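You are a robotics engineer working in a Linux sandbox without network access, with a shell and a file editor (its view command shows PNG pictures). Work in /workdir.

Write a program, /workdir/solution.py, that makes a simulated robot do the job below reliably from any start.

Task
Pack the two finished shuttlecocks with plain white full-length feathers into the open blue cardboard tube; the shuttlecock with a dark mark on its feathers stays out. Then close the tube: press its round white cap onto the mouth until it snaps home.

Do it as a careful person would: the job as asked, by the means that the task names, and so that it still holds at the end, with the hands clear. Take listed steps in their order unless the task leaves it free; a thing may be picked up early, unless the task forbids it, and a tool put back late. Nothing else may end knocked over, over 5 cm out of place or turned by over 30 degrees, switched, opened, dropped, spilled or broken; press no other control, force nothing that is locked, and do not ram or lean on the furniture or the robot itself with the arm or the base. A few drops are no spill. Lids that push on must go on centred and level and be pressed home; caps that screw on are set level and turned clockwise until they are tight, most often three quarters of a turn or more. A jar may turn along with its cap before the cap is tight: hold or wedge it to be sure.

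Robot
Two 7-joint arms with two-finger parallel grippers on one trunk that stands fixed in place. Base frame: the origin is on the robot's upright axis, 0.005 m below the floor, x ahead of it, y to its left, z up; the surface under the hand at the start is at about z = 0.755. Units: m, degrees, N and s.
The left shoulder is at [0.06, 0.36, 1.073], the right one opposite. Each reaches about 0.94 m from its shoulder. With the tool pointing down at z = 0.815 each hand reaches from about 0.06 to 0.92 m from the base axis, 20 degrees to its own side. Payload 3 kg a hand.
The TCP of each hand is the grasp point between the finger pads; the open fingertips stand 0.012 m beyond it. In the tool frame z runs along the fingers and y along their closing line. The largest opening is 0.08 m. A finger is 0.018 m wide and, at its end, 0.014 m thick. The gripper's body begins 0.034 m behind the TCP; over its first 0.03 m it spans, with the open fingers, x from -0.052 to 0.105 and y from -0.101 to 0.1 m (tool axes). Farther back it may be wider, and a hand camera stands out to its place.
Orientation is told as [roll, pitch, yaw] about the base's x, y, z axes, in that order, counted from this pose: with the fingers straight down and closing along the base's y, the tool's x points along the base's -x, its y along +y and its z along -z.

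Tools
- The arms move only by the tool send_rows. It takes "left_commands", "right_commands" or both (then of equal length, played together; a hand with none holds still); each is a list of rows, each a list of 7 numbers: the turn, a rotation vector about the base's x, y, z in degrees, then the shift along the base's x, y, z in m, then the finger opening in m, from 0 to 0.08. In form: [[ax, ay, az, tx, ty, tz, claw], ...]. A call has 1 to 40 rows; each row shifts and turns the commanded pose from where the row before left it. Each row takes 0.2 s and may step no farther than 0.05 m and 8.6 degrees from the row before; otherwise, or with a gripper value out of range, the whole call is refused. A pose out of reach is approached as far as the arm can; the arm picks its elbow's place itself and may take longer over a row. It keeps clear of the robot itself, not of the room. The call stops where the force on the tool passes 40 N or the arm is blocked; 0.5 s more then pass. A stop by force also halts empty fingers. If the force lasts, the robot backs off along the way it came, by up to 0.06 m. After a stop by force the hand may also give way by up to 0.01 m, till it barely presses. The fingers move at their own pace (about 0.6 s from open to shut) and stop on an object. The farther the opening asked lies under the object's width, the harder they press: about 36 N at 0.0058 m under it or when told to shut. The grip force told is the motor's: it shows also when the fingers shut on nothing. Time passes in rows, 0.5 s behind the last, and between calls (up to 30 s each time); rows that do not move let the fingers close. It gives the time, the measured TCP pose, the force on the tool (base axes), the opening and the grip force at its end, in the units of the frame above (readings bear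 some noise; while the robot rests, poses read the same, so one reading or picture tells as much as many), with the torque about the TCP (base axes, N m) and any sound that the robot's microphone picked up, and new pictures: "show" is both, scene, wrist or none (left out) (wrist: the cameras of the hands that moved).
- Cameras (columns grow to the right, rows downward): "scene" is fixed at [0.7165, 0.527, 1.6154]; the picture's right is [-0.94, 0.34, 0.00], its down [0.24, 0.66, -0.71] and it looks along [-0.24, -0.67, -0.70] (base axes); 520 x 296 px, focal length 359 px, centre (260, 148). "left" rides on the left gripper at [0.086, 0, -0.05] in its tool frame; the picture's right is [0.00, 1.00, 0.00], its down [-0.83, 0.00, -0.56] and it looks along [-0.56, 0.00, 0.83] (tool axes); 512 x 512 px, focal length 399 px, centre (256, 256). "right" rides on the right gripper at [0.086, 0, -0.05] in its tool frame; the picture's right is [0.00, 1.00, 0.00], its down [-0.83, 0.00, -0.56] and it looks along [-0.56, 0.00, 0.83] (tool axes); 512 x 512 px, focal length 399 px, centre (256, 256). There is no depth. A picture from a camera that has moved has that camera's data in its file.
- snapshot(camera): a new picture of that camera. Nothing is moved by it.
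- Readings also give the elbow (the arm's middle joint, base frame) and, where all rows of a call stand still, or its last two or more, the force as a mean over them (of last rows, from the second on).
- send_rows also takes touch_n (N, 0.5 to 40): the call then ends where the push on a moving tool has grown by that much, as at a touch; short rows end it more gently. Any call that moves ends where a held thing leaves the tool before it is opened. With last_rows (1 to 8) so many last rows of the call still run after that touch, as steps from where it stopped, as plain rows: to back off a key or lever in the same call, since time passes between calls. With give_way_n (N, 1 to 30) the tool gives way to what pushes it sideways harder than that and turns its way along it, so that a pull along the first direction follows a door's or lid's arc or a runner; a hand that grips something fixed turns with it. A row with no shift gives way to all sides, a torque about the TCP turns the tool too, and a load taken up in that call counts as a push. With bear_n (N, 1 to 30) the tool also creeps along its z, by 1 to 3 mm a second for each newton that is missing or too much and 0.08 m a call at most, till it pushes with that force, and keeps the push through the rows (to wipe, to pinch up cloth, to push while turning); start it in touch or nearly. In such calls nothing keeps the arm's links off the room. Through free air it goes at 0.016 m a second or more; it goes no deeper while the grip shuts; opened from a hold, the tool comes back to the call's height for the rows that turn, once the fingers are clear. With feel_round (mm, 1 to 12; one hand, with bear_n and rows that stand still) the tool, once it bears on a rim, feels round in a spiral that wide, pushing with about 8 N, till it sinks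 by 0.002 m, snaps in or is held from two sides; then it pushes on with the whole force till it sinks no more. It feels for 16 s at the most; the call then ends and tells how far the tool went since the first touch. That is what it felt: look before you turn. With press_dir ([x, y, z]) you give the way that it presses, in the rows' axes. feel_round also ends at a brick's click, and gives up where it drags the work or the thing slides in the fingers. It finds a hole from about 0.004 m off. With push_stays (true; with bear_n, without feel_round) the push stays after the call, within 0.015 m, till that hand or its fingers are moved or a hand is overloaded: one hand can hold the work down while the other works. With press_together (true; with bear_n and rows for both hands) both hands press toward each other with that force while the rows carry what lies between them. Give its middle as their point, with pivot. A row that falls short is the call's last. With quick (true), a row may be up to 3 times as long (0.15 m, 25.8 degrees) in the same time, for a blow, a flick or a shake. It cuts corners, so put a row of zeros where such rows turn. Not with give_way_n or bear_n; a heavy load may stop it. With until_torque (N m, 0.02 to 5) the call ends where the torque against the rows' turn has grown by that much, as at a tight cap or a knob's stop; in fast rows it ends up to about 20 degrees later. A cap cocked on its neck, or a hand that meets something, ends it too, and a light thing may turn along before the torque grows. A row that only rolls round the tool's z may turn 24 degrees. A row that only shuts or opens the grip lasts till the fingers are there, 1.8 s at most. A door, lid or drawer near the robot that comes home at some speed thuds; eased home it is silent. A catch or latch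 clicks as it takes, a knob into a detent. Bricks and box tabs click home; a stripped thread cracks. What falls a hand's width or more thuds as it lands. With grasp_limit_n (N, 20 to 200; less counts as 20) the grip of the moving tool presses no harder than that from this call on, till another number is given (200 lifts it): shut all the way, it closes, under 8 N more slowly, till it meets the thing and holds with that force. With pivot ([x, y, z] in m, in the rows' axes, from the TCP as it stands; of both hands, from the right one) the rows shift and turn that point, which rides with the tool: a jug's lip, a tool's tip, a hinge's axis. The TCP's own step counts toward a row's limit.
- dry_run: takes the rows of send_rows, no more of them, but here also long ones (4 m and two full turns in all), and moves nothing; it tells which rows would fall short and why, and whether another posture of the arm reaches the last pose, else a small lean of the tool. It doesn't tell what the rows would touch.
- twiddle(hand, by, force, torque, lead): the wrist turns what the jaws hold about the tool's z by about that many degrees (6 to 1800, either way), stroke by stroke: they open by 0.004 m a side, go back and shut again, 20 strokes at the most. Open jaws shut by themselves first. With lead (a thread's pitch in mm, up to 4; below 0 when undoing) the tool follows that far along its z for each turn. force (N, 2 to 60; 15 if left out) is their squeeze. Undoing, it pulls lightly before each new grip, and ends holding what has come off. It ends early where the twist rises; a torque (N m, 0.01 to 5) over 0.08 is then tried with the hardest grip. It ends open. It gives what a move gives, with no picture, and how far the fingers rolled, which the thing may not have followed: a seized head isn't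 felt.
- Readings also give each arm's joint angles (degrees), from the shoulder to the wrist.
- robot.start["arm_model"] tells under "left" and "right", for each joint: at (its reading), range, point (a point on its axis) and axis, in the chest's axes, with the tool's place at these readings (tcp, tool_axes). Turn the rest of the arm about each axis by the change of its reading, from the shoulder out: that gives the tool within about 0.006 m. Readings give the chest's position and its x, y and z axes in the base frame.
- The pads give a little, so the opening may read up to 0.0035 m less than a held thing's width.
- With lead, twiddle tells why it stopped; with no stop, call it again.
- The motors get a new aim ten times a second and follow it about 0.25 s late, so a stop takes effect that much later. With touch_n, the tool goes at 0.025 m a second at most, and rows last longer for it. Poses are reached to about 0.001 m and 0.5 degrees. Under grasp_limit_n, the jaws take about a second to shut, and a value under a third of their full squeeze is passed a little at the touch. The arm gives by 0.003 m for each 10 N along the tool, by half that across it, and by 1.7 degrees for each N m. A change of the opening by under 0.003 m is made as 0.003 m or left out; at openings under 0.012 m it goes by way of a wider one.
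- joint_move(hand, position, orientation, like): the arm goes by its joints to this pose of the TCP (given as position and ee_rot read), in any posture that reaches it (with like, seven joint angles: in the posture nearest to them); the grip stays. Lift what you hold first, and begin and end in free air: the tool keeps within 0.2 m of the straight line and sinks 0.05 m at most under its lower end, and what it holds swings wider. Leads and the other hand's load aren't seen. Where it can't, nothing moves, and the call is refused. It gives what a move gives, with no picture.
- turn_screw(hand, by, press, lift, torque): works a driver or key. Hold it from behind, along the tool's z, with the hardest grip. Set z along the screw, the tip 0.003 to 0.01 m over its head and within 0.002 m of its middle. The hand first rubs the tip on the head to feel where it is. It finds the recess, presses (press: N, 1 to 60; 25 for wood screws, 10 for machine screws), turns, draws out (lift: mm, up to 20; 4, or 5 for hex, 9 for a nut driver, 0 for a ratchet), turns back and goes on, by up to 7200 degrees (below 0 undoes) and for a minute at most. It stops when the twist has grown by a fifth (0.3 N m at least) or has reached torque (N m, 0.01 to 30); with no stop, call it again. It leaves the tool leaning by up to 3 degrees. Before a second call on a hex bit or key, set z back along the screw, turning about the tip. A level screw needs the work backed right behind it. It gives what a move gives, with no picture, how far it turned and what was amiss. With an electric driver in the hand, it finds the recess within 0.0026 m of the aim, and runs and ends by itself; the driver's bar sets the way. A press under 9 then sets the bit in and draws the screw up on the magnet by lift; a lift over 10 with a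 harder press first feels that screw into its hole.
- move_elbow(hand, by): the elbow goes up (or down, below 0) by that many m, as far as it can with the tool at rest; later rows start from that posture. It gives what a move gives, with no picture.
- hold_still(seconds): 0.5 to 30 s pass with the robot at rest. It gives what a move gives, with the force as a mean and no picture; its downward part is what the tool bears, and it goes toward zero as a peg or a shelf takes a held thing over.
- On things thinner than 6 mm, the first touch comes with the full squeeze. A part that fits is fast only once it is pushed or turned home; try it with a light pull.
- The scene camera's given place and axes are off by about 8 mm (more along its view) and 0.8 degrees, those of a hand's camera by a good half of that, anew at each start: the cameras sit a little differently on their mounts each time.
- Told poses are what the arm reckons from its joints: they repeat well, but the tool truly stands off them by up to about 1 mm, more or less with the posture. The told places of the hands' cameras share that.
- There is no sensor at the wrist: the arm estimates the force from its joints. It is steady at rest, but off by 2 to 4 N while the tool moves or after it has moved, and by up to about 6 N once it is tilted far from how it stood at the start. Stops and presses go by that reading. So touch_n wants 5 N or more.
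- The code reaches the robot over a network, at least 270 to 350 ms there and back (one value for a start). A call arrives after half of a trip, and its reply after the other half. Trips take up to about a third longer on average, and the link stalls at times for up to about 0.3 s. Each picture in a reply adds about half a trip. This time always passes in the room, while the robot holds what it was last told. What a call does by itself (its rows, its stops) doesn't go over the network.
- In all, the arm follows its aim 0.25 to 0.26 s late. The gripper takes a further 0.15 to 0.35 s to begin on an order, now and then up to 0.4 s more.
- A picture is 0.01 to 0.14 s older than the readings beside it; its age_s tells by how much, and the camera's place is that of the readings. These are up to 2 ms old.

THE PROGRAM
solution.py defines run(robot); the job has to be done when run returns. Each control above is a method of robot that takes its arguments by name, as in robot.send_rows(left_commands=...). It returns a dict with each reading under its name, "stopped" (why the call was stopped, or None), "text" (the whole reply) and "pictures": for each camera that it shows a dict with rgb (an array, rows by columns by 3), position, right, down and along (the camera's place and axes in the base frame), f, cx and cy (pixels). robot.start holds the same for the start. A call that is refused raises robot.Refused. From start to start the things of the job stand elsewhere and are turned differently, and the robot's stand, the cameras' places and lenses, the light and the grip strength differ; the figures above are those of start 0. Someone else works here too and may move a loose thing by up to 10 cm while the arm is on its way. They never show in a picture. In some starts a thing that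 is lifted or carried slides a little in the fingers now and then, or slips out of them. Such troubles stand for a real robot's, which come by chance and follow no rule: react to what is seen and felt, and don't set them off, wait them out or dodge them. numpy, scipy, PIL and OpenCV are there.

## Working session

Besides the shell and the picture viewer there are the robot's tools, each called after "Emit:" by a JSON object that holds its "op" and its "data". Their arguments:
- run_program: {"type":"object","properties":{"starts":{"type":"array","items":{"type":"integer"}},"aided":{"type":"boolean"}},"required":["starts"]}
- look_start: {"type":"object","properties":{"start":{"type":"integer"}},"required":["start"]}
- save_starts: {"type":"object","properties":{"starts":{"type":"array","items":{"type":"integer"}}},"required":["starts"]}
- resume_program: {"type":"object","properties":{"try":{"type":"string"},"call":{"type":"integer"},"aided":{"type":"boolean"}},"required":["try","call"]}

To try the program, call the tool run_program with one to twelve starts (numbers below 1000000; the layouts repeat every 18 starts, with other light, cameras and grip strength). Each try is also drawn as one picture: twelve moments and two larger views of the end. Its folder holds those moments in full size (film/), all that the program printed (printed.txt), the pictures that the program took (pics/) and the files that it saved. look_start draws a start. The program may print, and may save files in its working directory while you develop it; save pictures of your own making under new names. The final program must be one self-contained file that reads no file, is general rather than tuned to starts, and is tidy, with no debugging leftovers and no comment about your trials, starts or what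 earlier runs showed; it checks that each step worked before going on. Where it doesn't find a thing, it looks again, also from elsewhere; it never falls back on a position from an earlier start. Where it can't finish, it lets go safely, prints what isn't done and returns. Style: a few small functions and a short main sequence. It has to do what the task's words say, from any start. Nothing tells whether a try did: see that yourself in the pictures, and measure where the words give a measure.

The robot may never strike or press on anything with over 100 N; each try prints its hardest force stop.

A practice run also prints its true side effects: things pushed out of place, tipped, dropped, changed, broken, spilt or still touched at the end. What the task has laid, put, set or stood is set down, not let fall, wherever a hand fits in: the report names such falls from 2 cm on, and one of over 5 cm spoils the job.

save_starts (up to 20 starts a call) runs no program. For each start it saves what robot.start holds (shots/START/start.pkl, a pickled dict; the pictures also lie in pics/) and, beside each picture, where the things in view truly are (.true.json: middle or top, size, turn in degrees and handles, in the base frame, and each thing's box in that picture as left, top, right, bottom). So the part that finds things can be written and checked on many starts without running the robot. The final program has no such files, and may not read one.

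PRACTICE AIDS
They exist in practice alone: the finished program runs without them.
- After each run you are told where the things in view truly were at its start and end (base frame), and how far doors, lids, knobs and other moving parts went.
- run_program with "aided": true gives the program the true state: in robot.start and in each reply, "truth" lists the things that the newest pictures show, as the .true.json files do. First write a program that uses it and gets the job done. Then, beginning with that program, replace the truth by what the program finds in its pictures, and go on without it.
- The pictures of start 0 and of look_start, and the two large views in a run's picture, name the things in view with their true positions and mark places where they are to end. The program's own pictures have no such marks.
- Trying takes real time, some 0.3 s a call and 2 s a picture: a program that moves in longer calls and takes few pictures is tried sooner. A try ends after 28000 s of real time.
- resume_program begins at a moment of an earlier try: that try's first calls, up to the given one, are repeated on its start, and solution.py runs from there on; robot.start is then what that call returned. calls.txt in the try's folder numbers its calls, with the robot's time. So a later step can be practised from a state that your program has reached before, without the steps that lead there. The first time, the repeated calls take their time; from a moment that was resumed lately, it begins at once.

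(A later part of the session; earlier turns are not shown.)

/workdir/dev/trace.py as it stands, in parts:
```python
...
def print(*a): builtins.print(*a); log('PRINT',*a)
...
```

```bash
cd /workdir && cat src/6_arm.py src/7_cell.py
```

```text
# ---------------------------------------------------------------- the arms

class Arm:
    """One arm with its gripper and camera."""

    def __init__(self, robot, side):
        self.robot, self.side, self.reply = robot, side, robot.start
        self.shoulder = np.add(robot.start["chest position"], robot.start["arm_model"][side]["point"][0])
        self.claw = OPEN
        self.gripped_at = None
        self.heard_snap = False
        self.bench_colour = None
        self.mounts = []
        self.calibrate(robot.start["pictures"][side])

    @property
    def tcp(self):
        return np.array(self.reply[self.side + "_position"])

    @property
    def pose(self):
        return Pose(self.tcp, *self.reply[self.side + "_ee_rot"][1:])

    @property
    def axes(self):
        roll, pitch, yaw = self.reply[self.side + "_ee_rot"]
        return tool_axes(pitch, yaw, roll)

    @property
    def width(self):
        return self.reply[self.side + "_width"]

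    @property
    def holding(self):
        return self.width > self.claw + 0.005

    def on_own_side(self, x, y, z, pitch, yaw):
        side = np.sign(self.shoulder[1])
        return Pose(np.array([x, side * y, z]), pitch, side * yaw)

    def calibrate(self, picture):
        """Every picture that shows the open pads well adds to the camera's calibration."""
        mount = fit_mount(picture, self.tcp, self.axes) if self.claw == OPEN and self.width > OPEN - 0.0003 else None
        if mount is not None:
            self.mounts.append(mount)

    def look(self):
        """A new view. The first one has to be aimed at the bench, which gives the camera's colour cast."""
        picture = self.robot.snapshot(camera=self.side)["pictures"][self.side]
        self.calibrate(picture)
        if self.bench_colour is None:
            self.bench_colour = main_colour(picture)
        mount = np.median(self.mounts or [np.zeros(4)], axis=0)
        return View(picture, mount, self.bench_colour, self.tcp + FINGERTIPS @ self.axes.T)

    def rows(self, poses, step, swing=7.5):
        """Rows that lead through the poses in straight lines."""
        rows, last, axes = [], self.pose, self.axes
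        for pose in poses:
            angles, shift = np.subtract(pose[1:], last[1:]), pose.point - last.point
            count = int(max(np.linalg.norm(angles) / swing, np.linalg.norm(shift) / step)) + 1
            for part in np.arange(1, count + 1) / count:
                goal = tool_axes(*(last[1:] + part * angles))
                turn, axes = Rotation.from_matrix(goal @ axes.T).as_rotvec(degrees=True), goal
                rows.append([*turn.tolist(), *(shift / count).tolist(), self.claw])
            last = pose
        return rows

    def send(self, rows, **options):
        """Play rows; tells why they stopped early, or None."""
        for first in range(0, len(rows), 40):
            self.reply = self.robot.send_rows(**{self.side + "_commands": rows[first:first + 40]}, **options)
            self.heard_snap |= any("snap" in line for line in self.reply["text"].splitlines() if "heard" in line)
            if self.reply["stopped"]:
                return self.reply["stopped"]
        return None

    def stay(self, count, **options):
        return self.send([[0, 0, 0, 0, 0, 0, self.claw]] * count, **options)

    def shift(self, by, step=0.04, **options):
        """Shift the hand without turning it; tells why it stopped early, or None."""
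        count = int(np.linalg.norm(by) / step) + 1
        return self.send([[0, 0, 0, *(by / count).tolist(), self.claw]] * count, **options)

    def nudge(self, by):
        """A tiny shift, made by a detour since the joints stick and jump over short ways."""
        detour = np.array([0.003, 0.003, 0.004])
        self.send([[0, 0, 0, *shift.tolist(), self.claw] for shift in (by + detour, 0 * by, -detour / 2, -detour / 2)])

    def move(self, *poses, step=0.04):
        """Go through the poses; anything that keeps the hand from the last one is a setback."""
        stopped = self.send(self.rows(poses, step))
        if stopped or np.linalg.norm(self.tcp - poses[-1].point) > 0.005:
            raise Setback(stopped or f"the {self.side} hand fell short")

    def travel(self, pose, height):
        """Go to a pose by way of a safe height."""
        self.move(*[at_height(end, height) for end in (self.pose, pose) if end.point[2] < height - 0.002], pose)

    def can_follow(self, *poses):
        report = self.robot.dry_run(**{self.side + "_commands": self.rows(poses, 0.3, 30)})
        return f"{self.side} hand would fall short" not in report

    def set_claw(self, opening):
        self.claw = opening
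        self.stay(5, grasp_limit_n=20)

    def grip(self, width):
        """Close gently on a thing of about this width."""
        self.set_claw(width - 0.02)
        self.gripped_at = self.pose
        if abs(self.width - width) > 0.005:
            self.set_claw(OPEN)
            raise Setback("the fingers did not close on the middle of the thing")

    def wrist(self, pose):
        along = tool_axes(pose.pitch, pose.yaw)[:, 2]
        flange = pose.point - WRIST_BACK * along
        inward = self.shoulder - flange
        return flange + WRIST_ASIDE * unit(inward - along * (inward @ along))

    def stretch(self, pose):
        return np.linalg.norm(self.wrist(pose) - self.shoulder)

    def balls(self, pose):
        """Middles and radii of balls that cover the hand and the forearm, with the elbow up."""
        wrist = self.wrist(pose)
        span, inward = np.linalg.norm(self.shoulder - wrist), unit(self.shoulder - wrist)
        bend = np.arccos(np.clip((FOREARM ** 2 + span ** 2 - UPPER_ARM ** 2) / (2 * FOREARM * span), -1, 1))
        forearm = np.cos(bend) * inward + np.sin(bend) * unit(UP - inward * inward[2])
        hand = pose.point + HAND_BALLS[:, :3] @ tool_axes(pose.pitch, pose.yaw).T
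        return np.vstack([hand, wrist + np.outer([0, 0.07, 0.14], forearm)]), np.append(HAND_BALLS[:, 3], [0.08] * 3)


# ---------------------------------------------------------------- what is where

class Cell:
    """Both arms, what they have seen on the bench, and how far the job has come."""

    def __init__(self, robot):
        self.arms = [Arm(robot, "left"), Arm(robot, "right")]  # the one at work comes first
        self.tube = None
        self.mouth_clear = False
        self.things, self.fixtures, self.doubted = [], [], []
        self.packed = self.slipped_at_mouth = 0

    @property
    def bench(self):
        return self.tube.top[2] - TUBE_HEIGHT if self.tube else ROUGH_BENCH_HEIGHT

    @property
    def safe_height(self):
        """Where a hand with a shuttlecock in it passes over the tube."""
        return self.bench + TUBE_HEIGHT + 0.1

    def seen(self, *kinds):
        """Things of these kinds; those that failed a closer look come last."""
        return sorted((thing for thing in self.things if thing.kind in kinds), key=self.doubts)

    def doubts(self, thing):
        return sum(apart(thing.top, place) < 0.02 for place in self.doubted)

    def withdraw(self, arm):
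        pose = arm.on_own_side(*WAITING)
        if apart(arm.tcp, pose.point) > 0.01:
            arm.travel(pose, self.safe_height)

    def use(self, arm):
        """Clear the way for one arm."""
        self.arms.sort(key=lambda other: other is not arm)
        self.withdraw(self.arms[1])

    def strain(self, arm, pose, lift, target=None):
        """How awkward it is to take a pose and rise from it to a height; infinite if that cannot be done safely."""
        stretches = [arm.stretch(pose), arm.stretch(at_height(pose, lift))]
        if max(stretches) > STRETCHED or min(stretches) < FOLDED:
            return np.inf
        others = [thing for thing in [self.tube] + self.things if thing and thing is not target]
        columns = np.array([(0, 0, self.bench, 10.0), *self.fixtures,
                            *((*thing.top[:2], max(thing.top[2], self.bench + 0.065 * (thing.kind == "lying")),
                               TUBE_RADIUS) for thing in others)])
        middles, radii = arm.balls(pose)
        beside = np.maximum(apart(middles[:, None], columns[:, :3]) - columns[:, 3], 0)
        gaps = np.hypot(beside, np.maximum(middles[:, 2:] - columns[:, 2], 0)) - radii[:, None]
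        gaps[:4, apart(pose.point, columns[:, :3]) < columns[:, 3]] = 1  # the fingers may near what is under them
        if gaps.min() < 0.003:
            return np.inf
        twist = (pose.yaw - bearing(pose.point - arm.shoulder)) / 90
        return (abs(pose.pitch) / 40 + (pose.yaw / 90) ** 2 / 2 + twist ** 2 * (0.5 + abs(pose.pitch) / 10)
                + 2 * ramp(gaps.min(), 0.03, 0) ** 2 + ramp(max(stretches), 0.69, 0.72) + ramp(min(stretches), 0.38, 0.3))

    def stance(self, arm, point, pitch, lift, target=None):
        """The strain and the pose of the best turn of the hand at a point."""
        poses = [Pose(point, pitch, bearing(point - arm.shoulder) + twist) for twist in range(-90, 91, 10)]
        return least((self.strain(arm, pose, lift, target), pose) for pose in poses)


def least(options):
    return min(options, key=lambda option: option[0])


def see_tube(view, mouth):
    """The tube near a place, the cap if it lies on it, and whether the mouth is clear."""
    cap = match(view, match(view, Thing("cap", mouth + 0.008 * UP, UP, 0.0), 0.04), 0.01)
    cap = fit_cap(view, cap.top, 0.004) if cap.score > 0.5 else None
    if cap and cap.score > 0.6:
        tube = fit_tube(view, np.append(cap.top[:2], mouth[2]), grown(covered(view, cap, CAP_SHAPE), 5))
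        if tube.score > 0.12 and apart(cap.top, tube.top) < TUBE_RADIUS:
            return tube, cap, False
    tube = fit_tube(view, mouth)
    if tube.score < 0.4:
        return None, None, False
    return tube, None, view.white[covered(view, tube, COLLAR_SHAPE)].mean() < 0.15


def inspect_tube(cell, views):
    """Take a close look at the tube where the views show its blue; tells whether it was found."""
    view = max(views, key=lambda view: view.blue.sum())
    for _ in range(3):
        foot = tube_foot(view, cell.bench)
        if foot is None:
            break
        mouth = foot + TUBE_HEIGHT * UP
        poses = [(arm, backed(Pose(mouth, pitch, bearing(mouth - arm.shoulder)), 0.11))
                 for arm in cell.arms for pitch in (-15, -30)]
        arm, pose = min(poses, key=lambda option: max(abs(option[0].stretch(option[1]) - 0.52), 0.17))
        cell.use(arm)
        arm.travel(pose, pose.point[2])
        view = arm.look()
        tube, cap, cell.mouth_clear = see_tube(view, mouth)
        if tube:
            cell.tube, cell.things = tube._replace(axis=UP), [cap._replace(score=2.0)] if cap else []
            return True
    return False


def survey(cell):
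    """Look over the bench, from more places if need be, until all that the job still needs has been found."""
    views, searched, tube_found = [], 0, False
    for vantage in VANTAGES:
        for arm in list(cell.arms):
            pose = arm.on_own_side(*vantage)
            if cell.strain(arm, pose, pose.point[2]) < np.inf:
                cell.use(arm)
                arm.travel(pose, cell.safe_height)
                views.append(arm.look())
        tube_found = tube_found or inspect_tube(cell, views[-2:])
        cell.fixtures = find_fixtures(views, cell.bench)
        if tube_found:
            found = [thing for view in views[searched:] for thing in find_things(view, cell.bench)]
            cell.things, searched = distinct(cell.things + found), len(views)
            sure = [thing.kind for thing in cell.things if not cell.doubts(thing)]
            if "cap" in sure and len(sure) - sure.count("cap") >= SHUTTLECOCKS - cell.packed:
                return
    if not tube_found:
        raise Setback("the tube is nowhere to be seen")


# ---------------------------------------------------------------- reaching for things

def carry_height(cell, thing):
    return cell.tube.top[2] + 0.05 if thing.kind == "cap" else cell.safe_height


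def grasps(cell, arm, thing):
    """Ways to take a thing: the strain, the pose, and the hand's pitch at which the thing is upright."""
    point, lift = thing.top - 0.005 * thing.axis * (thing.kind != "cap"), carry_height(cell, thing)
    if thing.kind != "lying":
        for pitch in range(0, -46, -5):
            yield *cell.stance(arm, point, pitch, lift, thing), pitch
        return
    for upright in range(-65, 66, 5):
        side = np.sign(upright + 0.1)
        pose = Pose(point, upright - side * LYING_TILT, bearing(-side * thing.axis))
        yield cell.strain(arm, pose, lift, thing), pose, upright


def plan(cell, thing):
    """The arm, the grasp and the upright pitch that best take a thing from where it is to the tube."""
    lift, options = carry_height(cell, thing), []
    for arm in cell.arms:
        for strain, grasp, upright in grasps(cell, arm, thing):
            strain_at_tube, release = cell.stance(arm, cell.tube.top + 0.015 * UP, upright, lift, thing)
            if strain + strain_at_tube < np.inf:
                options.append((strain + strain_at_tube, arm, grasp, release))
    for _, arm, grasp, release in sorted(options, key=lambda option: option[0]):
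        cell.use(arm)
        if arm.can_follow(at_height(grasp, lift), grasp, at_height(grasp, lift), at_height(release, lift), release):
            return arm, grasp, release.pitch
    cell.doubted.append(thing.top)
    raise Setback("neither hand can take the next thing to the tube")


def approach(cell, thing):
    """Bring an open hand close over a thing and look again, following the thing if it has been moved."""
    for _ in range(4):
        arm, grasp, upright = plan(cell, thing)
        near = backed(grasp, 0.06 if thing.kind == "standing" else 0.085)
        arm.travel(at_height(near, max(near.point[2], cell.tube.top[2] + 0.07)), cell.tube.top[2] + 0.07)
        if tube_has_moved(cell.arms[1].look(), cell.tube):
            raise Setback("the tube has been moved")
        arm.move(near)
        view = arm.look()
        if tube_has_moved(view, cell.tube):
            raise Setback("the tube has been moved")
        level = thing.top[2] - CAP_HEIGHT if thing.kind == "cap" else cell.bench
        fresh = find_things(view, level, [thing])
        cell.things = distinct(fresh + [old._replace(score=0.0) for old in cell.things if old is not thing])
        alike = [new for new in fresh if (new.kind == "cap") == (thing.kind == "cap")]
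        if not alike:
            cell.doubted.append(thing.top)
            break
        old, thing = thing, min(alike, key=lambda new: apart(new.top, thing.top))
        if np.linalg.norm(thing.top - old.top) < 0.012 and np.linalg.norm(thing.axis - old.axis) < 0.08:
            return arm, thing, grasp._replace(point=grasp.point + thing.top - old.top), upright
    raise Setback("a thing is no longer where it was seen")


def carry_to_tube(cell, arm, thing, upright):
    """Bring the held thing upright over the tube's mouth, following the tube if it has been moved."""
    height = carry_height(cell, thing)
    for _ in range(4):
        strain, pose = cell.stance(arm, cell.tube.top + 0.015 * UP, upright, height, thing)
        if strain == np.inf:
            break
        arm.travel(at_height(pose, height), height)
        view = arm.look()
        held = Thing(thing.kind, arm.tcp + 0.002 * UP, UP, 0.0)
        hidden = grown(covered(view, held, CAP_SHAPE if thing.kind == "cap" else FEATHERS + CORK), 15)
        tube = fit_tube(view, cell.tube.top, hidden)
        if tube.score < 0.25:
            tube = seek_tube(cell, arm, pose)
        cell.tube = tube._replace(axis=UP)
        if not arm.holding:
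            raise Setback("the held thing has slipped out")
        if apart(pose.point, tube.top) < 0.008:
            over = pose._replace(point=np.append(tube.top[:2], height))
            arm.move(over)
            return over
    raise Setback("the tube cannot be reached with this grasp")


def seek_tube(cell, arm, pose):
    """Find the tube from farther back, looking past the held thing on either side."""
    for aside in (0.08, -0.08):
        spot = pose.point + aside * heading(pose.yaw + 90) + 0.03 * heading(pose.yaw)
        arm.move(backed(Pose(spot, np.clip(pose.pitch, -40, -25), pose.yaw), 0.2))
        tube = fit_tube(arm.look(), cell.tube.top)
        if tube.score > 0.4:
            return tube
    raise Setback("the tube is no longer where it was seen")


# ---------------------------------------------------------------- the steps of the job

def look_at_mouth(cell, arm):
    """Draw the open hand back from the tube's mouth and see how it is left."""
    arm.move(backed(arm.pose, 0.03), backed(Pose(cell.tube.top, np.clip(arm.pose.pitch, -38, -25), arm.pose.yaw), 0.08))
    return see_tube(arm.look(), cell.tube.top)


def pack_shuttlecock(cell):
    if not cell.mouth_clear:
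        raise Setback("the mouth of the tube is not clear")
    arm, shuttlecock, grasp, upright = approach(cell, cell.seen("standing", "lying")[0])
    arm.move(grasp, step=0.015)
    arm.grip(2 * SKIRT_RADIUS)
    try:
        over = carry_to_tube(cell, arm, shuttlecock, upright)
        arm.move(at_height(over, cell.tube.top[2] + 0.019), step=0.012)
    except Setback:
        arm.stay(3)
        cell.slipped_at_mouth += not arm.holding and apart(arm.tcp, cell.tube.top) < 0.08
        raise
    arm.set_claw(OPEN)
    if not look_at_mouth(cell, arm)[2]:
        cell.slipped_at_mouth += 1
        raise Setback("the shuttlecock was not seen to go down the tube")
    cell.packed += 1


def take_cap(arm, cap, grasp):
    """The cap barely fits between the open fingers, so they come down beside it and slide round it."""
    tilt = np.radians(abs(grasp.pitch))
    over_top = (0.0122 * np.cos(tilt) + 0.009 * np.sin(tilt) + 0.0035 - CAP_HEIGHT) * UP
    ahead = heading(grasp.yaw)
    arm.move(grasp._replace(point=cap.top + over_top - 0.03 * ahead + 0.02 * UP))
    if arm.shift(-0.02 * UP, step=0.003, touch_n=6):
        arm.shift(0.002 * UP)
    for _ in range(5):
        cap = fit_cap(arm.look(), cap.top, 0.012)
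        way = cap.top + over_top - arm.tcp
        if cap.score < 0.22 or abs(way[2]) > 0.006:
            break
        if np.linalg.norm(way) < 0.003:
            return arm.grip(2 * CAP_RADIUS)
        arm.shift(way - ahead * (way @ ahead))
        arm.shift(ahead * (way @ ahead), step=0.004)
    raise Setback("the cap did not come between the fingers")


def seating(cap, tube):
    """Where the cap's lower edge is from the tube's mouth: the offset across the tube, and the height."""
    offset = cap.top - CAP_HEIGHT * cap.axis - tube.top
    return offset - tube.axis * (offset @ tube.axis), offset @ tube.axis


def is_seated(cap, tube):
    across, height = seating(cap, tube)
    highest = height + CAP_RADIUS * np.linalg.norm(cap.axis - tube.axis)
    return np.linalg.norm(across) < 0.002 and -CAP_HEIGHT < highest < -0.004


def seat_cap(cell, arm):
    """Centre and level the held cap over the mouth by sight, and ease it down over the rim."""
    in_hand, misses = np.zeros(3), 0
    for _ in range(50):
        view = arm.look()
        cap = fit_cap(view, arm.tcp + in_hand, 0.008)
        tube = fit_tube(view, cell.tube.top, grown(covered(view, cap, CAP_SHAPE), 5))
        if not arm.holding or cap.score < 0.35 or tube.score < 0.08:
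            break
        if is_seated(cap, tube):
            cell.tube = tube._replace(axis=UP)
            return
        in_hand, (across, height) = cap.top - arm.tcp, seating(cap, tube)
        lean = np.degrees((cap.axis - tube.axis) @ heading(arm.pose.yaw))
        levelled = arm.pose._replace(pitch=arm.pose.pitch - lean)
        if height < 0.0015:
            arm.shift((0.006 - height) * UP, step=0.004)
        elif abs(lean) > 2.5 and arm.stretch(levelled) < STRETCHED:
            arm.move(levelled)
        elif height > 0.007 or np.linalg.norm(across) > 0.0015:
            arm.shift((0.004 - height) * UP - across, step=0.01)
        elif np.linalg.norm(across) > 0.00032 + 0.00003 * misses:
            arm.nudge(-across / 2)
            misses += 1
        else:
            arm.stay(12, bear_n=8, press_dir=[0, 0, -1])
            misses = 0
    raise Setback("the cap did not go over the rim")


def press_cap(cell, arm):
    """Press on the middle of the seated cap until it snaps home, then see that it sits right."""
    arm.set_claw(OPEN)
    arm.shift((cell.tube.top[2] + 0.03 - arm.tcp[2]) * UP, step=0.01)
    above = arm.pose._replace(point=cell.tube.top + 0.03 * UP)
    arm.set_claw(0.03)
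    for force in (30, 35):
        arm.move(above)
        arm.shift(-0.036 * UP, step=0.0015, touch_n=force)
        if arm.heard_snap:
            break
    arm.shift(0.03 * UP)
    arm.set_claw(OPEN)
    tube, cap, _ = look_at_mouth(cell, arm)
    if not (cap and is_seated(cap, tube)):
        raise Setback("the cap does not sit on the tube")
    if not any(arm.heard_snap for arm in cell.arms):
        raise Setback("the cap has not snapped home")


def close_tube(cell):
    if not cell.seen("cap"):
        raise Setback("the cap is nowhere to be seen")
    cap = cell.seen("cap")[0]
    seated = is_seated(cap, cell.tube)
    arm, cap, grasp, upright = approach(cell, cap)
    if not seated:
        take_cap(arm, cap, grasp)
        carry_to_tube(cell, arm, cap, upright)
        seat_cap(cell, arm)
    press_cap(cell, arm)


def let_go(cell):
    """Put whatever the working hand holds back where it was taken, and open the hand."""
    arm = cell.arms[0]
    arm.stay(3)
    if arm.holding:
        with suppress(Setback):
            arm.travel(at_height(arm.gripped_at, arm.gripped_at.point[2] + 0.015), cell.safe_height)
            arm.shift(-0.015 * UP, step=0.003, touch_n=6)
    arm.set_claw(OPEN)


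def advance(cell):
    """Do the next step of the job; tells whether it was the last."""
    survey(cell)
    if cell.packed < SHUTTLECOCKS and cell.seen("standing", "lying"):
        pack_shuttlecock(cell)
        return False
    if cell.packed + cell.slipped_at_mouth < SHUTTLECOCKS:
        raise Setback("a plain shuttlecock is nowhere to be seen")
    close_tube(cell)
    return True


def run(robot):
    cell, closed, setbacks = Cell(robot), False, 0
    while not closed and setbacks < MOST_SETBACKS:
        try:
            closed = advance(cell)
        except (Setback, robot.Refused) as setback:
            print(f"Setback: {setback}")
            setbacks += 1
            let_go(cell)
    with suppress(Setback):
        cell.withdraw(cell.arms[0])
    if closed:
        print("Done: the plain shuttlecocks are in the tube and the cap has snapped home.")
    else:
        print(f"Not done: {cell.packed} of {SHUTTLECOCKS} shuttlecocks are packed and the tube is not closed.")
```

```bash
cd /workdir && for f in dev/trace.py dev/inject.py dev/lib.py dev/s.py dev/v.py dev/e.py dev/end.py; do echo "#### $f"; cat $f; done; ls runs | tail -30
```

```text
#### dev/trace.py


# ---- development trace (not part of the program)
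import pickle, sys, traceback, builtins
_f=open('log.txt','w'); LOG=[]; JL=[]
np.set_printoptions(precision=4,suppress=True,linewidth=200)
def log(*a): _f.write(' '.join(map(str,a))+'\n'); _f.flush()
def print(*a): builtins.print(*a); log('PRINT',*a)
def brief(x):
    if isinstance(x,Thing): return f"<{x.kind} {(x.top*1e3).round(1).tolist()} ax{x.axis[:2].round(2).tolist()} {x.score:.2f}>"
    if isinstance(x,Pose): return f"P({(x.point*1e3).round(1).tolist()},{x.pitch:.0f},{x.yaw:.0f})"
    if isinstance(x,Arm): return x.side
    if isinstance(x,(list,tuple)): return '['+', '.join(map(brief,x))+']'
    if isinstance(x,float): return f'{x:.4f}'
    return str(x)
def _wrap(n):
    f=globals()[n]
    def g(*a,**k):
        r=f(*a,**k); log('  ',n,'->',brief(a[0].things if n=='survey' else r[-1:] if n=='find_fixtures' else r)); return r
    globals()[n]=g
for _n in ('survey','see_tube','plan','approach','carry_to_tube','seek_tube','seating','fit_tube','tube_has_moved','find_fixtures','find_things'): _wrap(_n)
_look=Arm.look
def look(s):
    v=_look(s); r=s.robot.last; tag=sys._getframe(1).f_code.co_name
    tr=[t for t in r.get('truth',[]) if t['name'] in('shuttlecock','shuttlecock tube','tube cap')]
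    LOG.append(dict(tag=tag,side=s.side,pic=r['pictures'][s.side],tcp=s.tcp,axes=s.axes,claw=s.claw,width=s.width,truth=tr,mount=np.median(s.mounts or [np.zeros(4)],axis=0),cast=s.bench_colour))
    log('LOOK',len(LOG)-1,tag,s.side,brief(s.pose),s.width,[(t['name'][-4:],t['centre'],t['tilt']) for t in tr]); return v
Arm.look=look
_run=run
def hook(robot,n,k): return None
def run(robot):
    class R:
        start=robot.start; Refused=robot.Refused
        def __getattr__(s,n):
            def f(**k):
                r=R.last=hook(robot,n,k) or getattr(robot,n)(**k)
                ex=[x[:170] for x in r['text'].split('\n') if not x.startswith(('left_','right_','chest','t:','truth','left joints','right joints','taken','stops so far'))]
                for side in('left','right'):
                    if side+'_commands' in k and n=='send_rows': JL.append((r['t'],side,r[side+'_joint angles'],r[side+'_elbow'],r[side+'_position'],r[side+'_ee_rot'],r[side+'_wrist_force']))
                if ex: log(r.get('t'),n,ex)
                return r
            return f
    try: _run(R())
    except Exception: log(traceback.format_exc()); raise
    finally: pickle.dump(LOG,open('views.pkl','wb')); pickle.dump(JL,open('joints.pkl','wb'))
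#### dev/inject.py

# ---- injected slips (not part of the program)
_seed=int(abs(float(np.sum(np.array([0]))))); _st={'n':0}
def hook(robot,n,k):
    if n!='send_rows': return None
    if 'rng' not in _st:
        _st['rng']=np.random.default_rng(int(np.asarray(robot.start['pictures']['scene']['rgb']).sum())); _st['frac']=_st['rng'].uniform(*FRAC); _st['done']=0
    key=[x for x in k if x.endswith('_commands')][0]; rows=k[key]; claw=rows[0][6]
    if _st['done'] or abs(claw-(WHAT-0.02))>1e-4 or sum(r[5] for r in rows)<0.1: return None
    _st['done']=1; m=max(1,int(_st['frac']*len(rows)))
    robot.send_rows(**{key:rows[:m]+[r[:6]+[.08] for r in rows[m:m+3]]+[[0,0,0,0,0,0,.08]]*3})
    r=dict(robot.send_rows(**{key:[[0,0,0,0,0,0,claw]]*4})); r['stopped']='injected slip'; print('INJECT slip at',r[key.split('_')[0]+'_position'])
    return r
#### dev/lib.py
import glob,pickle,json,time
for _f in sorted(glob.glob('/workdir/src/[0-9]*.py')): exec(compile(open(_f).read(),_f,'exec'))
np.set_printoptions(precision=2,suppress=True,linewidth=200)
def start_view(d,h):
    r=d[h+'_ee_rot']; m=fit_mount(d['pictures'][h],np.array(d[h+'_position']),tool_axes(r[1],r[2],r[0]))
    return View(d['pictures'][h],m if m is not None else np.zeros(4)),m
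def runs(pat=('runs/015_*','runs/016_*')):
    for p in pat:
        for d in sorted(glob.glob('/workdir/'+p)):
            try: yield d.split('start')[-1],pickle.load(open(d+'/views.pkl','rb'))
            except FileNotFoundError: pass
def sheet(ims,cols,out='/workdir/dev/m.png'):
    H,W=ims[0].shape[:2]; o=np.zeros((H*((len(ims)+cols-1)//cols),W*cols,3),np.uint8)
    for k,i in enumerate(ims): o[k//cols*H:(k//cols+1)*H,k%cols*W:(k%cols+1)*W]=i
    cv2.imwrite(out,o)
def bgr(v): return np.ascontiguousarray(v.rgb.astype(np.uint8)[...,::-1])
def small(im,s,txt=''):
    im=cv2.resize(im,(s,s),interpolation=cv2.INTER_AREA); cv2.putText(im,txt,(3,12),0,.4,(0,0,255),1); return im
ALL=('runs/015_*','runs/016_*','runs/017_*')
def prep(L):
    ms={'left':[],'right':[]}; cast={}
    for o in L:
        if o['tag']=='survey' and o['side'] not in cast:
            v=View(o['pic'],np.zeros(4),np.ones(3),o['tcp']+FINGERTIPS@o['axes'].T); x,y=np.meshgrid(np.arange(.5,.7,.005),np.arange(-.2,.2,.005)); px=v.project(np.stack([x,y,x*0+.75],-1)); px=px[v.within(px)].astype(int)
            c=np.log(cv2.GaussianBlur(v.rgb,(0,0),2)[px[:,1],px[:,0]]+4); m=c.mean(1,keepdims=True)
            cast[o['side']]=np.exp(np.median(c-m,0)+np.median(m))-4
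    for o in L:
        if 'mount' in o: continue
        if o['claw']==OPEN:
            m=fit_mount(o['pic'],o['tcp'],o['axes'])
            if m is not None: ms[o['side']].append(m)
        o['mount']=np.median(ms[o['side']] or [np.zeros(4)],axis=0); o['cast']=cast.get(o['side'],0); o['nm']=len(ms[o['side']])
    return L
def V(o): return View(o['pic'],o['mount'],o['cast'],o['tcp']+FINGERTIPS@o['axes'].T)
def tops(o,n): return [np.array([*t['centre'][:2],t['centre'][2]+{'shuttlecock':.0425,'shuttlecock tube':.115,'tube cap':.007}[n]]) for t in o['truth'] if t['name']==n]
def dots(im,px,c=(0,0,255)):
    for p in px: cv2.circle(im,tuple(np.round((p-.5)*16).astype(int).tolist()),14,c,-1,cv2.LINE_AA,4)
#### dev/s.py
import sys,glob,re
for p in sys.argv[1:]:
  for d in sorted(glob.glob(p)):
    L=open(d+'/log.txt').read().split('\n')
    tags=[l.split()[2] for l in L if l.startswith('LOOK')]
    last=[l for l in L if l.startswith('LOOK')][-1]
    print(d[5:],''.join({'survey':'s','inspect_tube':'T','approach':'a','carry_to_tube':'c','pack_shuttlecock':'P ','look_at_mouth':'M ','take_cap':'k','seat_cap':'e','press_cap':'Z','seek_tube':'?'}.get(t,'#') for t in tags), re.findall(r'heard: (\w+)',' '.join(L)))
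#### dev/v.py
import sys
from lib import *
ims=[]; ims2=[]
for a in sys.argv[1:]:
    d,k=a.split(':'); o=prep(pickle.load(open(f'runs/{d}/views.pkl','rb')))[int(k)]; v=V(o); ims.append(small(bgr(v),360,f"{a} {o['tag']} {o['side']}"))
    ims2.append(small((np.dstack([np.maximum(v.bluish,.7*v.white),.7*v.white,np.maximum(.7*v.white,.4*v.brown)])*255).astype(np.uint8),360))
sheet(ims+ims2,len(ims))
#### dev/e.py
import sys
from lib import *
from multiprocessing import Pool
cv2.setNumThreads(1)
def one(d):
    L=prep(pickle.load(open(d+'/views.pkl','rb'))); s=d.split('/')[-1]; out=[]; rows=[]
    caps=[tops(o,'tube cap') for o in L if tops(o,'tube cap')]; cap0=caps[0][0]
    T=[tops(o,'shuttlecock tube') for o in L if tops(o,'shuttlecock tube')][0][0]; bench=T[2]-.23
    for k,o in enumerate(L[:26]):
        if o['tag'] not in ('survey','near','capnear','approach'): continue
        v=V(o)
        tr=[('standing',p) for p in tops(o,'shuttlecock') if np.linalg.norm((p-T)[:2])>.03]+[('cap',cap0)]
        near=o['tcp'][2]<1.0
        tt=min(tr,key=lambda t:np.linalg.norm(t[1]-o['tcp'])); ex=[Thing(tt[0],tt[1]+[.007,.005,0],UP,0)] if near else []
        t0=time.process_time(); raw=find_things(v,bench,ex); f=distinct(raw); dt=time.process_time()-t0
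        for t in f:
            e=[t.top-q for kind,q in tr if kind==t.kind and np.linalg.norm(t.top-q)<.025]
            if e: rows.append((t.kind,near,t.score,np.linalg.norm(e[0])*1e3,dt,s,k))
            else: out.append(f'FALSE {s} {k} {o["tag"]} {t.kind} {t.top} {t.score:.2f} {v.project(t.top)}')
        for kind,q in tr:
            w=Thing(kind,q,UP,0)
            if not any(t.kind==kind and np.linalg.norm(t.top-q)<.025 for t in f) and (sample(v.free,v.project(circles(w,CAP_FACE if kind=='cap' else FEATHERS,24)))==1).all():
                m=match(v,match(v,w,.02),.005)
                out.append(f'miss {s} {k} {o["tag"]} {kind} {v.project(q)} {m.score:.2f} {is_wanted(v,m)}'+(' TARGET' if near and np.linalg.norm(q-ex[0].top)<.02 else ''))
    return out,rows
ds=[d for p in (sys.argv[1:] or ALL+('runs/018_*',)) for d in sorted(glob.glob('/workdir/'+p))]
R=[]
with Pool(2) as P:
    for out,rows in P.imap(one,ds):
        for l in out: print(l)
        R+=rows
for kind in('cap','standing'):
    for near in (False,True):
        a=np.array([r[2:5] for r in R if r[0]==kind and r[1]==near]); print(kind,near,len(a),'score',np.percentile(a[:,0],[0,5,50]),'err',np.percentile(a[:,1],[50,95,100]),'t',a[:,2].mean())
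#### dev/end.py
import sys
from lib import *
ims=[]
for p in sys.argv[1:]:
  for d in sorted(glob.glob(p)):
    L=pickle.load(open(d+'/views.pkl','rb')); f=cv2.imread(sorted(glob.glob(d+'/film/*'))[-1])
    ims.append(np.hstack([cv2.resize(f,(316,180),interpolation=cv2.INTER_AREA),small(np.ascontiguousarray(L[-1]['pic']['rgb'][...,::-1]),180,d.split('start')[-1])]))
sheet(ims,3)
021_start230
021_start231
022_start218
022_start231
023_start1000
023_start1001
023_start1002
023_start1003
023_start1004
023_start1005
023_start1006
023_start1007
023_start1008
023_start1009
023_start1010
023_start1011
024_start235
024_start236
024_start237
024_start240
024_start241
024_start242
024_start243
024_start245
024_start247
024_start248
024_start249
024_start250
025_start245
025_start250
```

```bash
cd /workdir && python3 - <<'E'
import glob,re,pickle,numpy as np
# opening readings at every look, per run
for d in sorted(glob.glob('runs/02[345]_*')):
    L=pickle.load(open(d+'/views.pkl','rb'))
    s=[(o['side'][0],round(o['width']*1e3,1),o['tag'][0]) for o in L if o['claw']==0.08]
    k=[x for x in s if x[2]=='t']
    print(d[5:],'L',sorted({x[1] for x in s if x[0]=='l'}),'R',sorted({x[1] for x in s if x[0]=='r'}),'take',[(x[0],x[1]) for x in k][:8])
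E
grep -n "LOOK" runs/025_start250/log.txt | cut -c1-110 | head -30
```

```text
023_start1000 L [79.5, 79.8, 80.1] R [80.1] take [('l', 79.8), ('l', 79.8)]
023_start1001 L [79.7, 79.9] R [79.9] take [('l', 79.7), ('l', 79.7)]
023_start1002 L [79.9] R [79.6, 79.9] take [('r', 79.9), ('r', 79.9)]
023_start1003 L [79.7, 79.9] R [79.9] take [('l', 79.9), ('l', 79.9)]
023_start1004 L [79.8, 80.1] R [80.1] take [('r', 80.1), ('r', 80.1)]
023_start1005 L [79.8, 80.1] R [79.8, 80.1] take [('r', 80.1), ('r', 80.1)]
023_start1006 L [79.7, 79.9] R [79.9] take [('l', 79.9), ('l', 79.9)]
023_start1007 L [80.0] R [79.8, 80.0] take [('r', 80.0), ('r', 80.0)]
023_start1008 L [80.1] R [79.9, 80.1] take [('r', 79.9), ('r', 79.9)]
023_start1009 L [80.0] R [79.6, 79.8, 80.0] take [('r', 79.8), ('r', 79.8), ('r', 79.8), ('r', 79.6)]
023_start1010 L [79.9, 80.1] R [80.1] take [('l', 80.1), ('l', 80.1)]
023_start1011 L [80.0] R [80.0] take [('r', 80.0), ('r', 80.0)]
024_start235 L [80.1] R [80.1] take [('r', 80.1), ('r', 80.1), ('r', 80.1), ('r', 80.1)]
024_start236 L [80.0] R [80.0] take [('l', 80.0), ('l', 80.0), ('l', 80.0), ('l', 80.0)]
024_start237 L [79.6, 79.9] R [79.6, 79.9] take [('r', 79.9), ('r', 79.9), ('r', 79.9), ('r', 79.9)]
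024_start240 L [79.9] R [79.5, 79.9] take [('r', 79.9), ('r', 79.9), ('r', 79.9), ('r', 79.9)]
024_start241 L [80.1] R [79.7, 79.9, 80.1] take [('l', 80.1), ('l', 80.1), ('r', 79.7), ('r', 79.7), ('r', 79.9), ('r', 80.1), ('r', 79.9), ('r', 79.7)]
024_start242 L [79.6, 79.8, 80.0] R [80.0] take [('l', 79.6), ('l', 79.6), ('l', 80.0), ('l', 80.0)]
024_start243 L [80.0] R [80.0] take [('l', 80.0), ('l', 80.0), ('l', 80.0), ('l', 80.0)]
024_start245 L [79.6, 79.8, 80.0] R [80.0] take [('l', 79.6), ('l', 79.6), ('l', 80.0), ('l', 80.0)]
024_start247 L [80.0] R [80.0] take [('l', 80.0), ('l', 80.0), ('r', 80.0), ('r', 80.0)]
024_start248 L [80.0] R [79.6, 80.0] take [('r', 80.0), ('r', 80.0), ('r', 80.0), ('r', 80.0), ('r', 80.0), ('r', 80.0), ('r', 80.0), ('r', 80.0)]
024_start249 L [79.6, 79.9] R [79.9] take [('r', 79.9), ('r', 79.9), ('r', 79.9), ('r', 79.9)]
024_start250 L [79.7, 80.0] R [80.0] take [('l', 80.0), ('l', 80.0), ('l', 80.0), ('l', 80.0), ('l', 80.0)]
025_start245 L [79.6, 80.0] R [80.0] take [('l', 80.0), ('l', 80.0), ('l', 79.6), ('l', 79.6), ('l', 80.0), ('l', 80.0), ('l', 80.0), ('l', 80.0)]
025_start250 L [79.4, 79.7, 80.0] R [80.0] take [('l', 79.4), ('l', 79.7), ('l', 79.7), ('l', 79.7), ('l', 79.7)]
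1:LOOK 0 survey left P([500.4, 130.8, 1220.1],12,0) 0.08 [('cock', [0.75, -0.057, 0.786], 0), ('tube', [0.84, 
2:LOOK 1 survey right P([501.4, -131.7, 1221.2],12,0) 0.08 [('cock', [0.75, -0.057, 0.786], 0), ('tube', [0.84
3:LOOK 2 inspect_tube right P([786.9, 52.3, 1079.2],-30,29) 0.08 [('cock', [0.75, -0.057, 0.786], 0), ('tube',
12:LOOK 3 approach right P([419.8, -490.6, 1200.5],-10,50) 0.08 [('cock', [0.75, -0.057, 0.786], 0), ('tube', 
14:LOOK 4 approach left P([450.1, 166.3, 879.4],-20,-16) 0.08 [('cock', [0.75, -0.057, 0.786], 0), ('tube', [0
18:LOOK 5 carry_to_tube left P([839.8, 74.1, 1073.2],-20,-20) 0.0669 [('cock', [0.75, -0.057, 0.786], 0), ('tu
21:LOOK 6 look_at_mouth left P([807.4, 85.9, 1043.3],-25,-20) 0.08 [('cock', [0.75, -0.057, 0.786], 0), ('tube
24:LOOK 7 survey left P([499.3, 130.0, 1220.4],12,-0) 0.08 [('cock', [0.75, -0.057, 0.786], 0), ('tube', [0.84
25:LOOK 8 survey right P([500.3, -129.5, 1219.9],12,-0) 0.08 [('cock', [0.75, -0.057, 0.786], 0), ('tube', [0.
26:LOOK 9 inspect_tube right P([794.7, 49.8, 1068.1],-30,29) 0.08 [('cock', [0.75, -0.057, 0.786], 0), ('tube'
35:LOOK 10 approach right P([420.6, -491.3, 1199.0],-11,50) 0.08 [('cock', [0.75, -0.057, 0.786], 0), ('tube',
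37:LOOK 11 approach left P([728.0, -51.5, 878.9],-20,-21) 0.08 [('cock', [0.75, -0.057, 0.786], 0), ('tube', [
41:LOOK 12 carry_to_tube left P([838.7, 73.0, 1073.9],-20,-20) 0.0666 [('cock', [0.839, 0.075, 1.037], 0), ('t
44:LOOK 13 look_at_mouth left P([807.2, 86.7, 1043.4],-25,-20) 0.0794 [('cock', [0.841, 0.075, 0.815], 1), ('t
47:LOOK 14 survey left P([499.4, 128.7, 1220.1],11,-0) 0.0794 [('cock', [0.841, 0.075, 0.815], 1), ('tube', [0
48:LOOK 15 survey right P([499.9, -129.8, 1220.6],12,-0) 0.08 [('cock', [0.841, 0.075, 0.815], 1), ('tube', [0
49:LOOK 16 inspect_tube right P([796.3, 49.9, 1067.4],-30,29) 0.08 [('cock', [0.841, 0.075, 0.815], 1), ('tube
59:LOOK 17 approach right P([420.5, -488.6, 1198.6],-11,50) 0.08 [('cock', [0.841, 0.075, 0.815], 1), ('tube',
61:LOOK 18 approach left P([626.8, -131.2, 834.3],-20,-31) 0.0794 [('cock', [0.841, 0.075, 0.815], 1), ('tube'
65:LOOK 19 take_cap left P([629.9, -129.7, 758.7],-20,-30) 0.0794 [('cock', [0.841, 0.075, 0.815], 1), ('tube'
66:LOOK 20 take_cap left P([654.6, -143.9, 760.4],-20,-30) 0.0797 [('cock', [0.841, 0.075, 0.815], 1), ('tube'
67:LOOK 21 take_cap left P([663.6, -149.4, 761.2],-20,-30) 0.0797 [('cock', [0.841, 0.075, 0.815], 1), ('tube'
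68:LOOK 22 take_cap left P([673.1, -154.9, 761.3],-20,-30) 0.0797 [('cock', [0.841, 0.075, 0.815], 1), ('tube'
69:LOOK 23 take_cap left P([682.2, -160.2, 762.3],-20,-30) 0.0797 [('cock', [0.841, 0.075, 0.815], 1), ('tube'
71:LOOK 24 survey left P([499.7, 129.9, 1219.7],12,-0) 0.0797 [('cock', [0.841, 0.075, 0.815], 1), ('tube', [0
72:LOOK 25 survey right P([500.1, -129.9, 1220.9],12,0) 0.08 [('cock', [0.841, 0.075, 0.815], 1), ('tube', [0.
73:LOOK 26 inspect_tube right P([791.0, 48.7, 1066.0],-30,29) 0.08 [('cock', [0.841, 0.075, 0.815], 1), ('tube
79:LOOK 27 survey right P([599.1, -329.5, 1160.1],4,25) 0.08 [('cock', [0.841, 0.075, 0.815], 1), ('tube', [0.
80:LOOK 28 survey left P([599.0, 331.8, 1160.4],5,-25) 0.0797 [('cock', [0.841, 0.075, 0.815], 1), ('tube', [0
84:LOOK 29 survey left P([471.2, 29.7, 1129.2],25,0) 0.0797 [('cock', [0.841, 0.075, 0.815], 1), ('tube', [0.8
```

```bash
cd /workdir && cat > solution.py <<'E'
def run(robot):
    def go(c,n,lim):
        return robot.send_rows(left_commands=[[0,0,0,0,0,0,c]]*n,grasp_limit_n=lim)['left_width']
    print('start',robot.start['left_width'])
    for lim in (20,200):
        for low in (0.045,0.06,0.07,0.076):
            o=[]
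            for i in range(6):
                go(low,5,20); o.append(round(go(0.08,5,lim)*1e3,1))
                o.append(round(go(0.08,3,lim)*1e3,1))
            print(lim,low,o)
E
python3 dev/v.py 025_start245:21 025_start245:24 025_start245:25 025_start245:26 025_start245:27; python3 dev/s.py 'runs/025_*'
```

```text
025_start245 ssTaacM ssTaacM ssTaakkssTaakkceeeeeeeeeeeeeeeeeeeeeeeeeeeeeeeeeeeeeeeeeeeeeeeeeessTaakkceeeeeeeeeeeeeeeeeeeeeeeeeeeeeeeeeeeeeeeeeeeeeeeeeessTaakkceeeeeeeeeeeeeeeeeeeeeeeeeeeeeeeeeeeeeeeeeeeeeeeeeessTaakkceeeeeeeeeeeeeeeeeeeeeeeeeeeeeeeeeeeeeeeeeeeeeeeeeessTaakkssTaakkceeeeeeeeeeeeeeeeeeeeeeeeeeeeeeeeeeeeeeeeeeeeeeeeeessTaakkceeeeeeeeeeeeeeeeeeeeeeeeeeeeeeeeeeeeeeeeeeeeeeeeeessTaakkceeeeeeeeeeeeeeeeeeeeeeeeeeeeeeeeeeeeeeeeeeeeeeeeeessTaa ['thud', 'thud', 'thud']
025_start250 ssTaacM ssTaacM ssTaakkkkkssTssssssssssTssssssssssTssssssssssTssssssssssTssssssssssTssssssssssTssssssssssTssssssssssTssssssss []
```

Emit:
{"op": "run_program", "data": {"starts": [250], "aided": true}}

```text
start 250: the program ran to its end; ended at 295 s after 144 calls; force stops 0; side effects: none; picture: runs/026_start250/film.png
truly, at the start (base frame, m): shuttlecock middle [0.75, -0.057, 0.786], turned -13.0 degrees; shuttlecock tube middle [0.84, 0.075, 0.859], turned 97.0 degrees; shuttlecock middle [0.472, 0.165, 0.786], turned 120.0 degrees
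truly, at the end (base frame, m): shuttlecock middle [0.75, -0.057, 0.786], turned -13.0 degrees; shuttlecock tube middle [0.84, 0.075, 0.859], turned 97.0 degrees; shuttlecock middle [0.472, 0.165, 0.786], turned 120.0 degrees
start 0.08
20 0.045 [79.7, 79.7, 79.7, 79.7, 79.7, 79.7, 79.7, 79.7, 79.7, 79.7, 79.7, 79.7]
20 0.06 [79.7, 79.7, 79.7, 79.7, 79.7, 79.7, 79.4, 79.4, 79.4, 79.4, 79.4, 79.4]
20 0.07 [79.4, 79.4, 80.0, 80.0, 80.0, 80.0, 80.0, 80.0, 80.0, 80.0, 80.0, 80.0]
20 0.076 [80.0, 80.0, 80.0, 80.0, 80.0, 80.0, 80.0, 80.0, 80.0, 80.0, 80.0, 80.0]
200 0.045 [79.7, 79.7, 80.0, 80.0, 80.0, 80.0, 80.0, 80.0, 80.0, 80.0, 80.0, 80.0]
200 0.06 [80.0, 80.0, 80.0, 80.0, 80.0, 80.0, 80.0, 80.0, 80.0, 80.0, 80.0, 80.0]
200 0.07 [80.0, 80.0, 80.0, 80.0, 80.0, 80.0, 80.0, 80.0, 80.0, 80.0, 80.0, 80.0]
200 0.076 [80.0, 80.0, 80.0, 80.0, 80.0, 80.0, 80.0, 80.0, 80.0, 80.0, 80.0, 80.0]
```

View /workdir/dev/m.png

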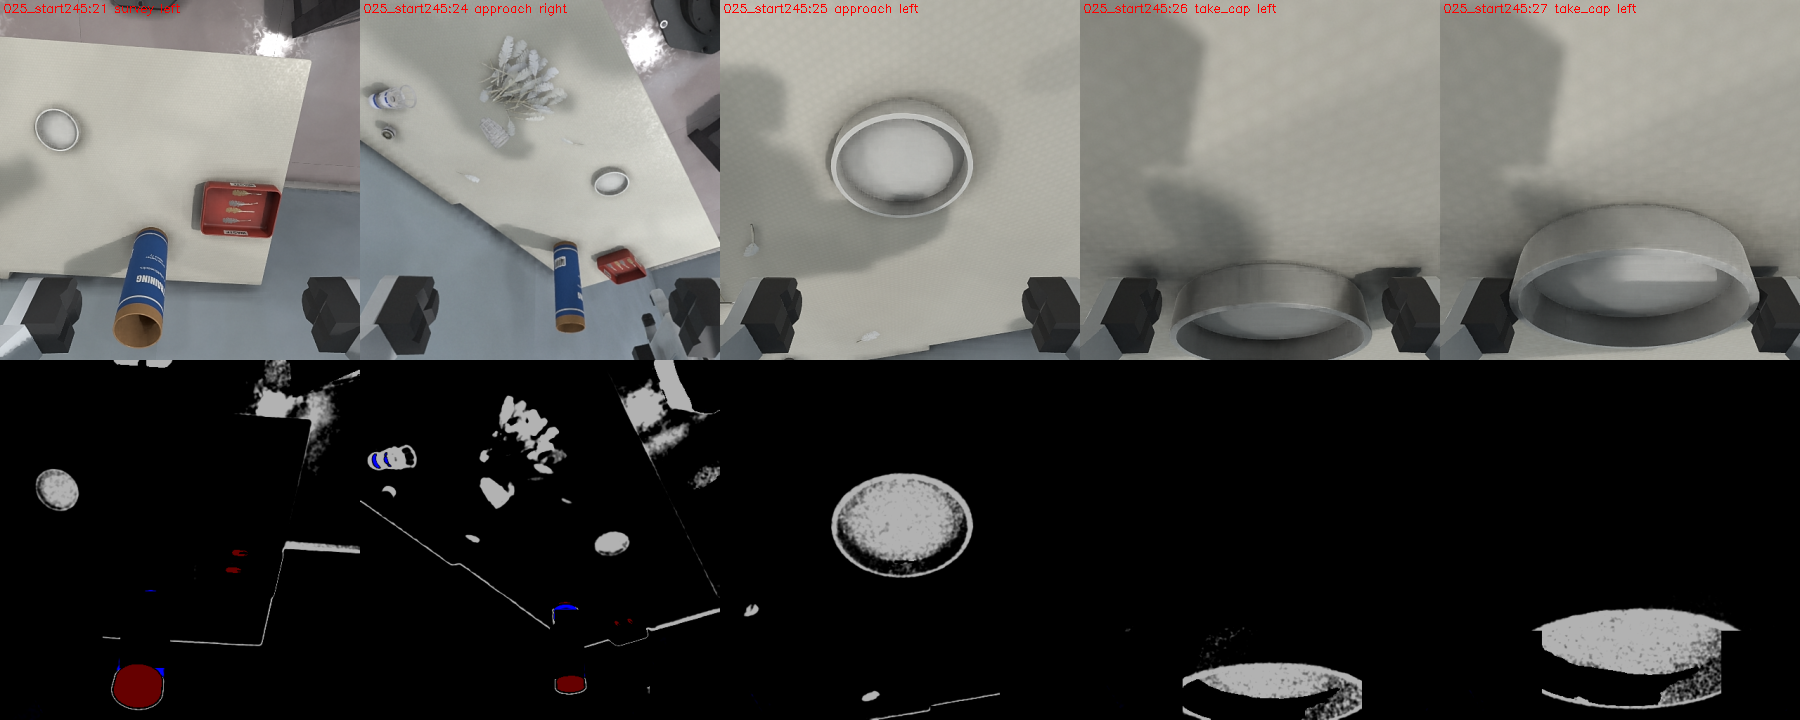

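```bash
cd /workdir && cat > solution.py <<'E'
def run(robot):
    def go(c,n,lim):
        return robot.send_rows(left_commands=[[0,0,0,0,0,0,c]]*n,grasp_limit_n=lim)['left_width']
    print('start',robot.start['left_width'])
    for lim in (20,200):
        o=[]
        for i in range(14):
            go(0.045+0.0015*i,5,20); a=round(go(0.08,5,lim)*1e3,1)
            go(0.076,3,lim); o.append((a,round(go(0.08,5,lim)*1e3,1)))
        print(lim,' '.join(f'{a}>{b}' for a,b in o))
E
```

```text
(no output)
```

Emit:
{"op": "run_program", "data": {"starts": [250,241,240], "aided": true}}

```text
start 250: the program ran to its end; ended at 244 s after 112 calls; force stops 0; side effects: none; picture: runs/027_start250/film.png
truly, at the start (base frame, m): shuttlecock middle [0.75, -0.057, 0.786], turned -13.0 degrees; shuttlecock tube middle [0.84, 0.075, 0.859], turned 97.0 degrees; shuttlecock middle [0.472, 0.165, 0.786], turned 120.0 degrees
truly, at the end (base frame, m): shuttlecock middle [0.75, -0.057, 0.786], turned -13.0 degrees; shuttlecock tube middle [0.84, 0.075, 0.859], turned 97.0 degrees; shuttlecock middle [0.472, 0.165, 0.786], turned 120.0 degrees
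start 0.08
20 79.7>79.7 80.0>80.0 80.0>80.0 80.0>80.0 80.0>80.0 80.0>80.0 80.0>80.0 80.0>80.0 80.0>80.0 80.0>80.0 80.0>80.0 80.0>80.0 80.0>80.0 80.0>80.0
200 80.0>80.0 80.0>80.0 80.0>80.0 80.0>80.0 79.7>79.7 79.7>79.7 79.7>79.7 79.7>79.7 79.7>79.7 80.0>80.0 80.0>80.0 80.0>80.0 80.0>80.0 80.0>80.0

start 241: the program ran to its end; ended at 235 s after 112 calls; force stops 0; side effects: none; picture: runs/027_start241/film.png
truly, at the start (base frame, m): shuttlecock middle [0.436, 0.275, 0.795], turned 155.0 degrees; shuttlecock tube middle [0.622, 0.153, 0.868], turned -113.0 degrees; shuttlecock middle [0.434, 0.036, 0.795], turned 52.0 degrees; tube cap middle [0.661, -0.091, 0.76], turned -84.0 degrees
truly, at the end (base frame, m): shuttlecock middle [0.436, 0.275, 0.795], turned 155.0 degrees; shuttlecock tube middle [0.622, 0.153, 0.868], turned -113.0 degrees; shuttlecock middle [0.434, 0.036, 0.795], turned 52.0 degrees; tube cap middle [0.661, -0.091, 0.76], turned -84.0 degrees
start 0.0801
20 79.9>79.9 79.7>79.7 79.7>79.7 79.9>79.9 79.7>79.7 79.7>79.7 79.7>79.7 79.7>79.7 79.7>79.7 79.7>79.7 79.7>79.7 79.7>79.7 79.7>79.7 79.7>79.7
200 79.7>79.7 79.7>79.7 79.6>79.6 79.6>79.6 80.1>80.1 80.1>80.1 79.6>79.6 80.1>80.1 80.1>80.1 79.6>79.6 79.7>79.7 79.7>79.7 80.1>80.1 80.1>80.1

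start 240: the program ran to its end; ended at 244 s after 112 calls; force stops 0; side effects: none; picture: runs/027_start240/film.png
truly, at the start (base frame, m): shuttlecock middle [0.699, 0.107, 0.79], turned -1.0 degrees; shuttlecock tube middle [0.796, -0.058, 0.863], turned -74.0 degrees; shuttlecock middle [0.512, -0.083, 0.79], turned 140.0 degrees
truly, at the end (base frame, m): shuttlecock middle [0.699, 0.107, 0.79], turned -1.0 degrees; shuttlecock tube middle [0.796, -0.058, 0.863], turned -74.0 degrees; shuttlecock middle [0.512, -0.083, 0.79], turned 140.0 degrees
start 0.0799
20 79.9>79.9 79.9>79.9 79.9>79.9 79.9>79.9 79.9>79.9 79.9>79.9 79.9>79.9 79.9>79.9 79.9>79.9 79.9>79.9 79.5>79.5 79.5>79.5 79.5>79.5 79.5>79.5
200 79.5>79.5 79.5>79.5 79.5>79.5 79.5>79.5 79.5>79.5 79.5>79.5 79.9>79.9 79.9>79.9 79.5>79.5 79.5>79.5 79.9>79.9 79.9>79.9 79.9>79.9 79.9>79.9
```

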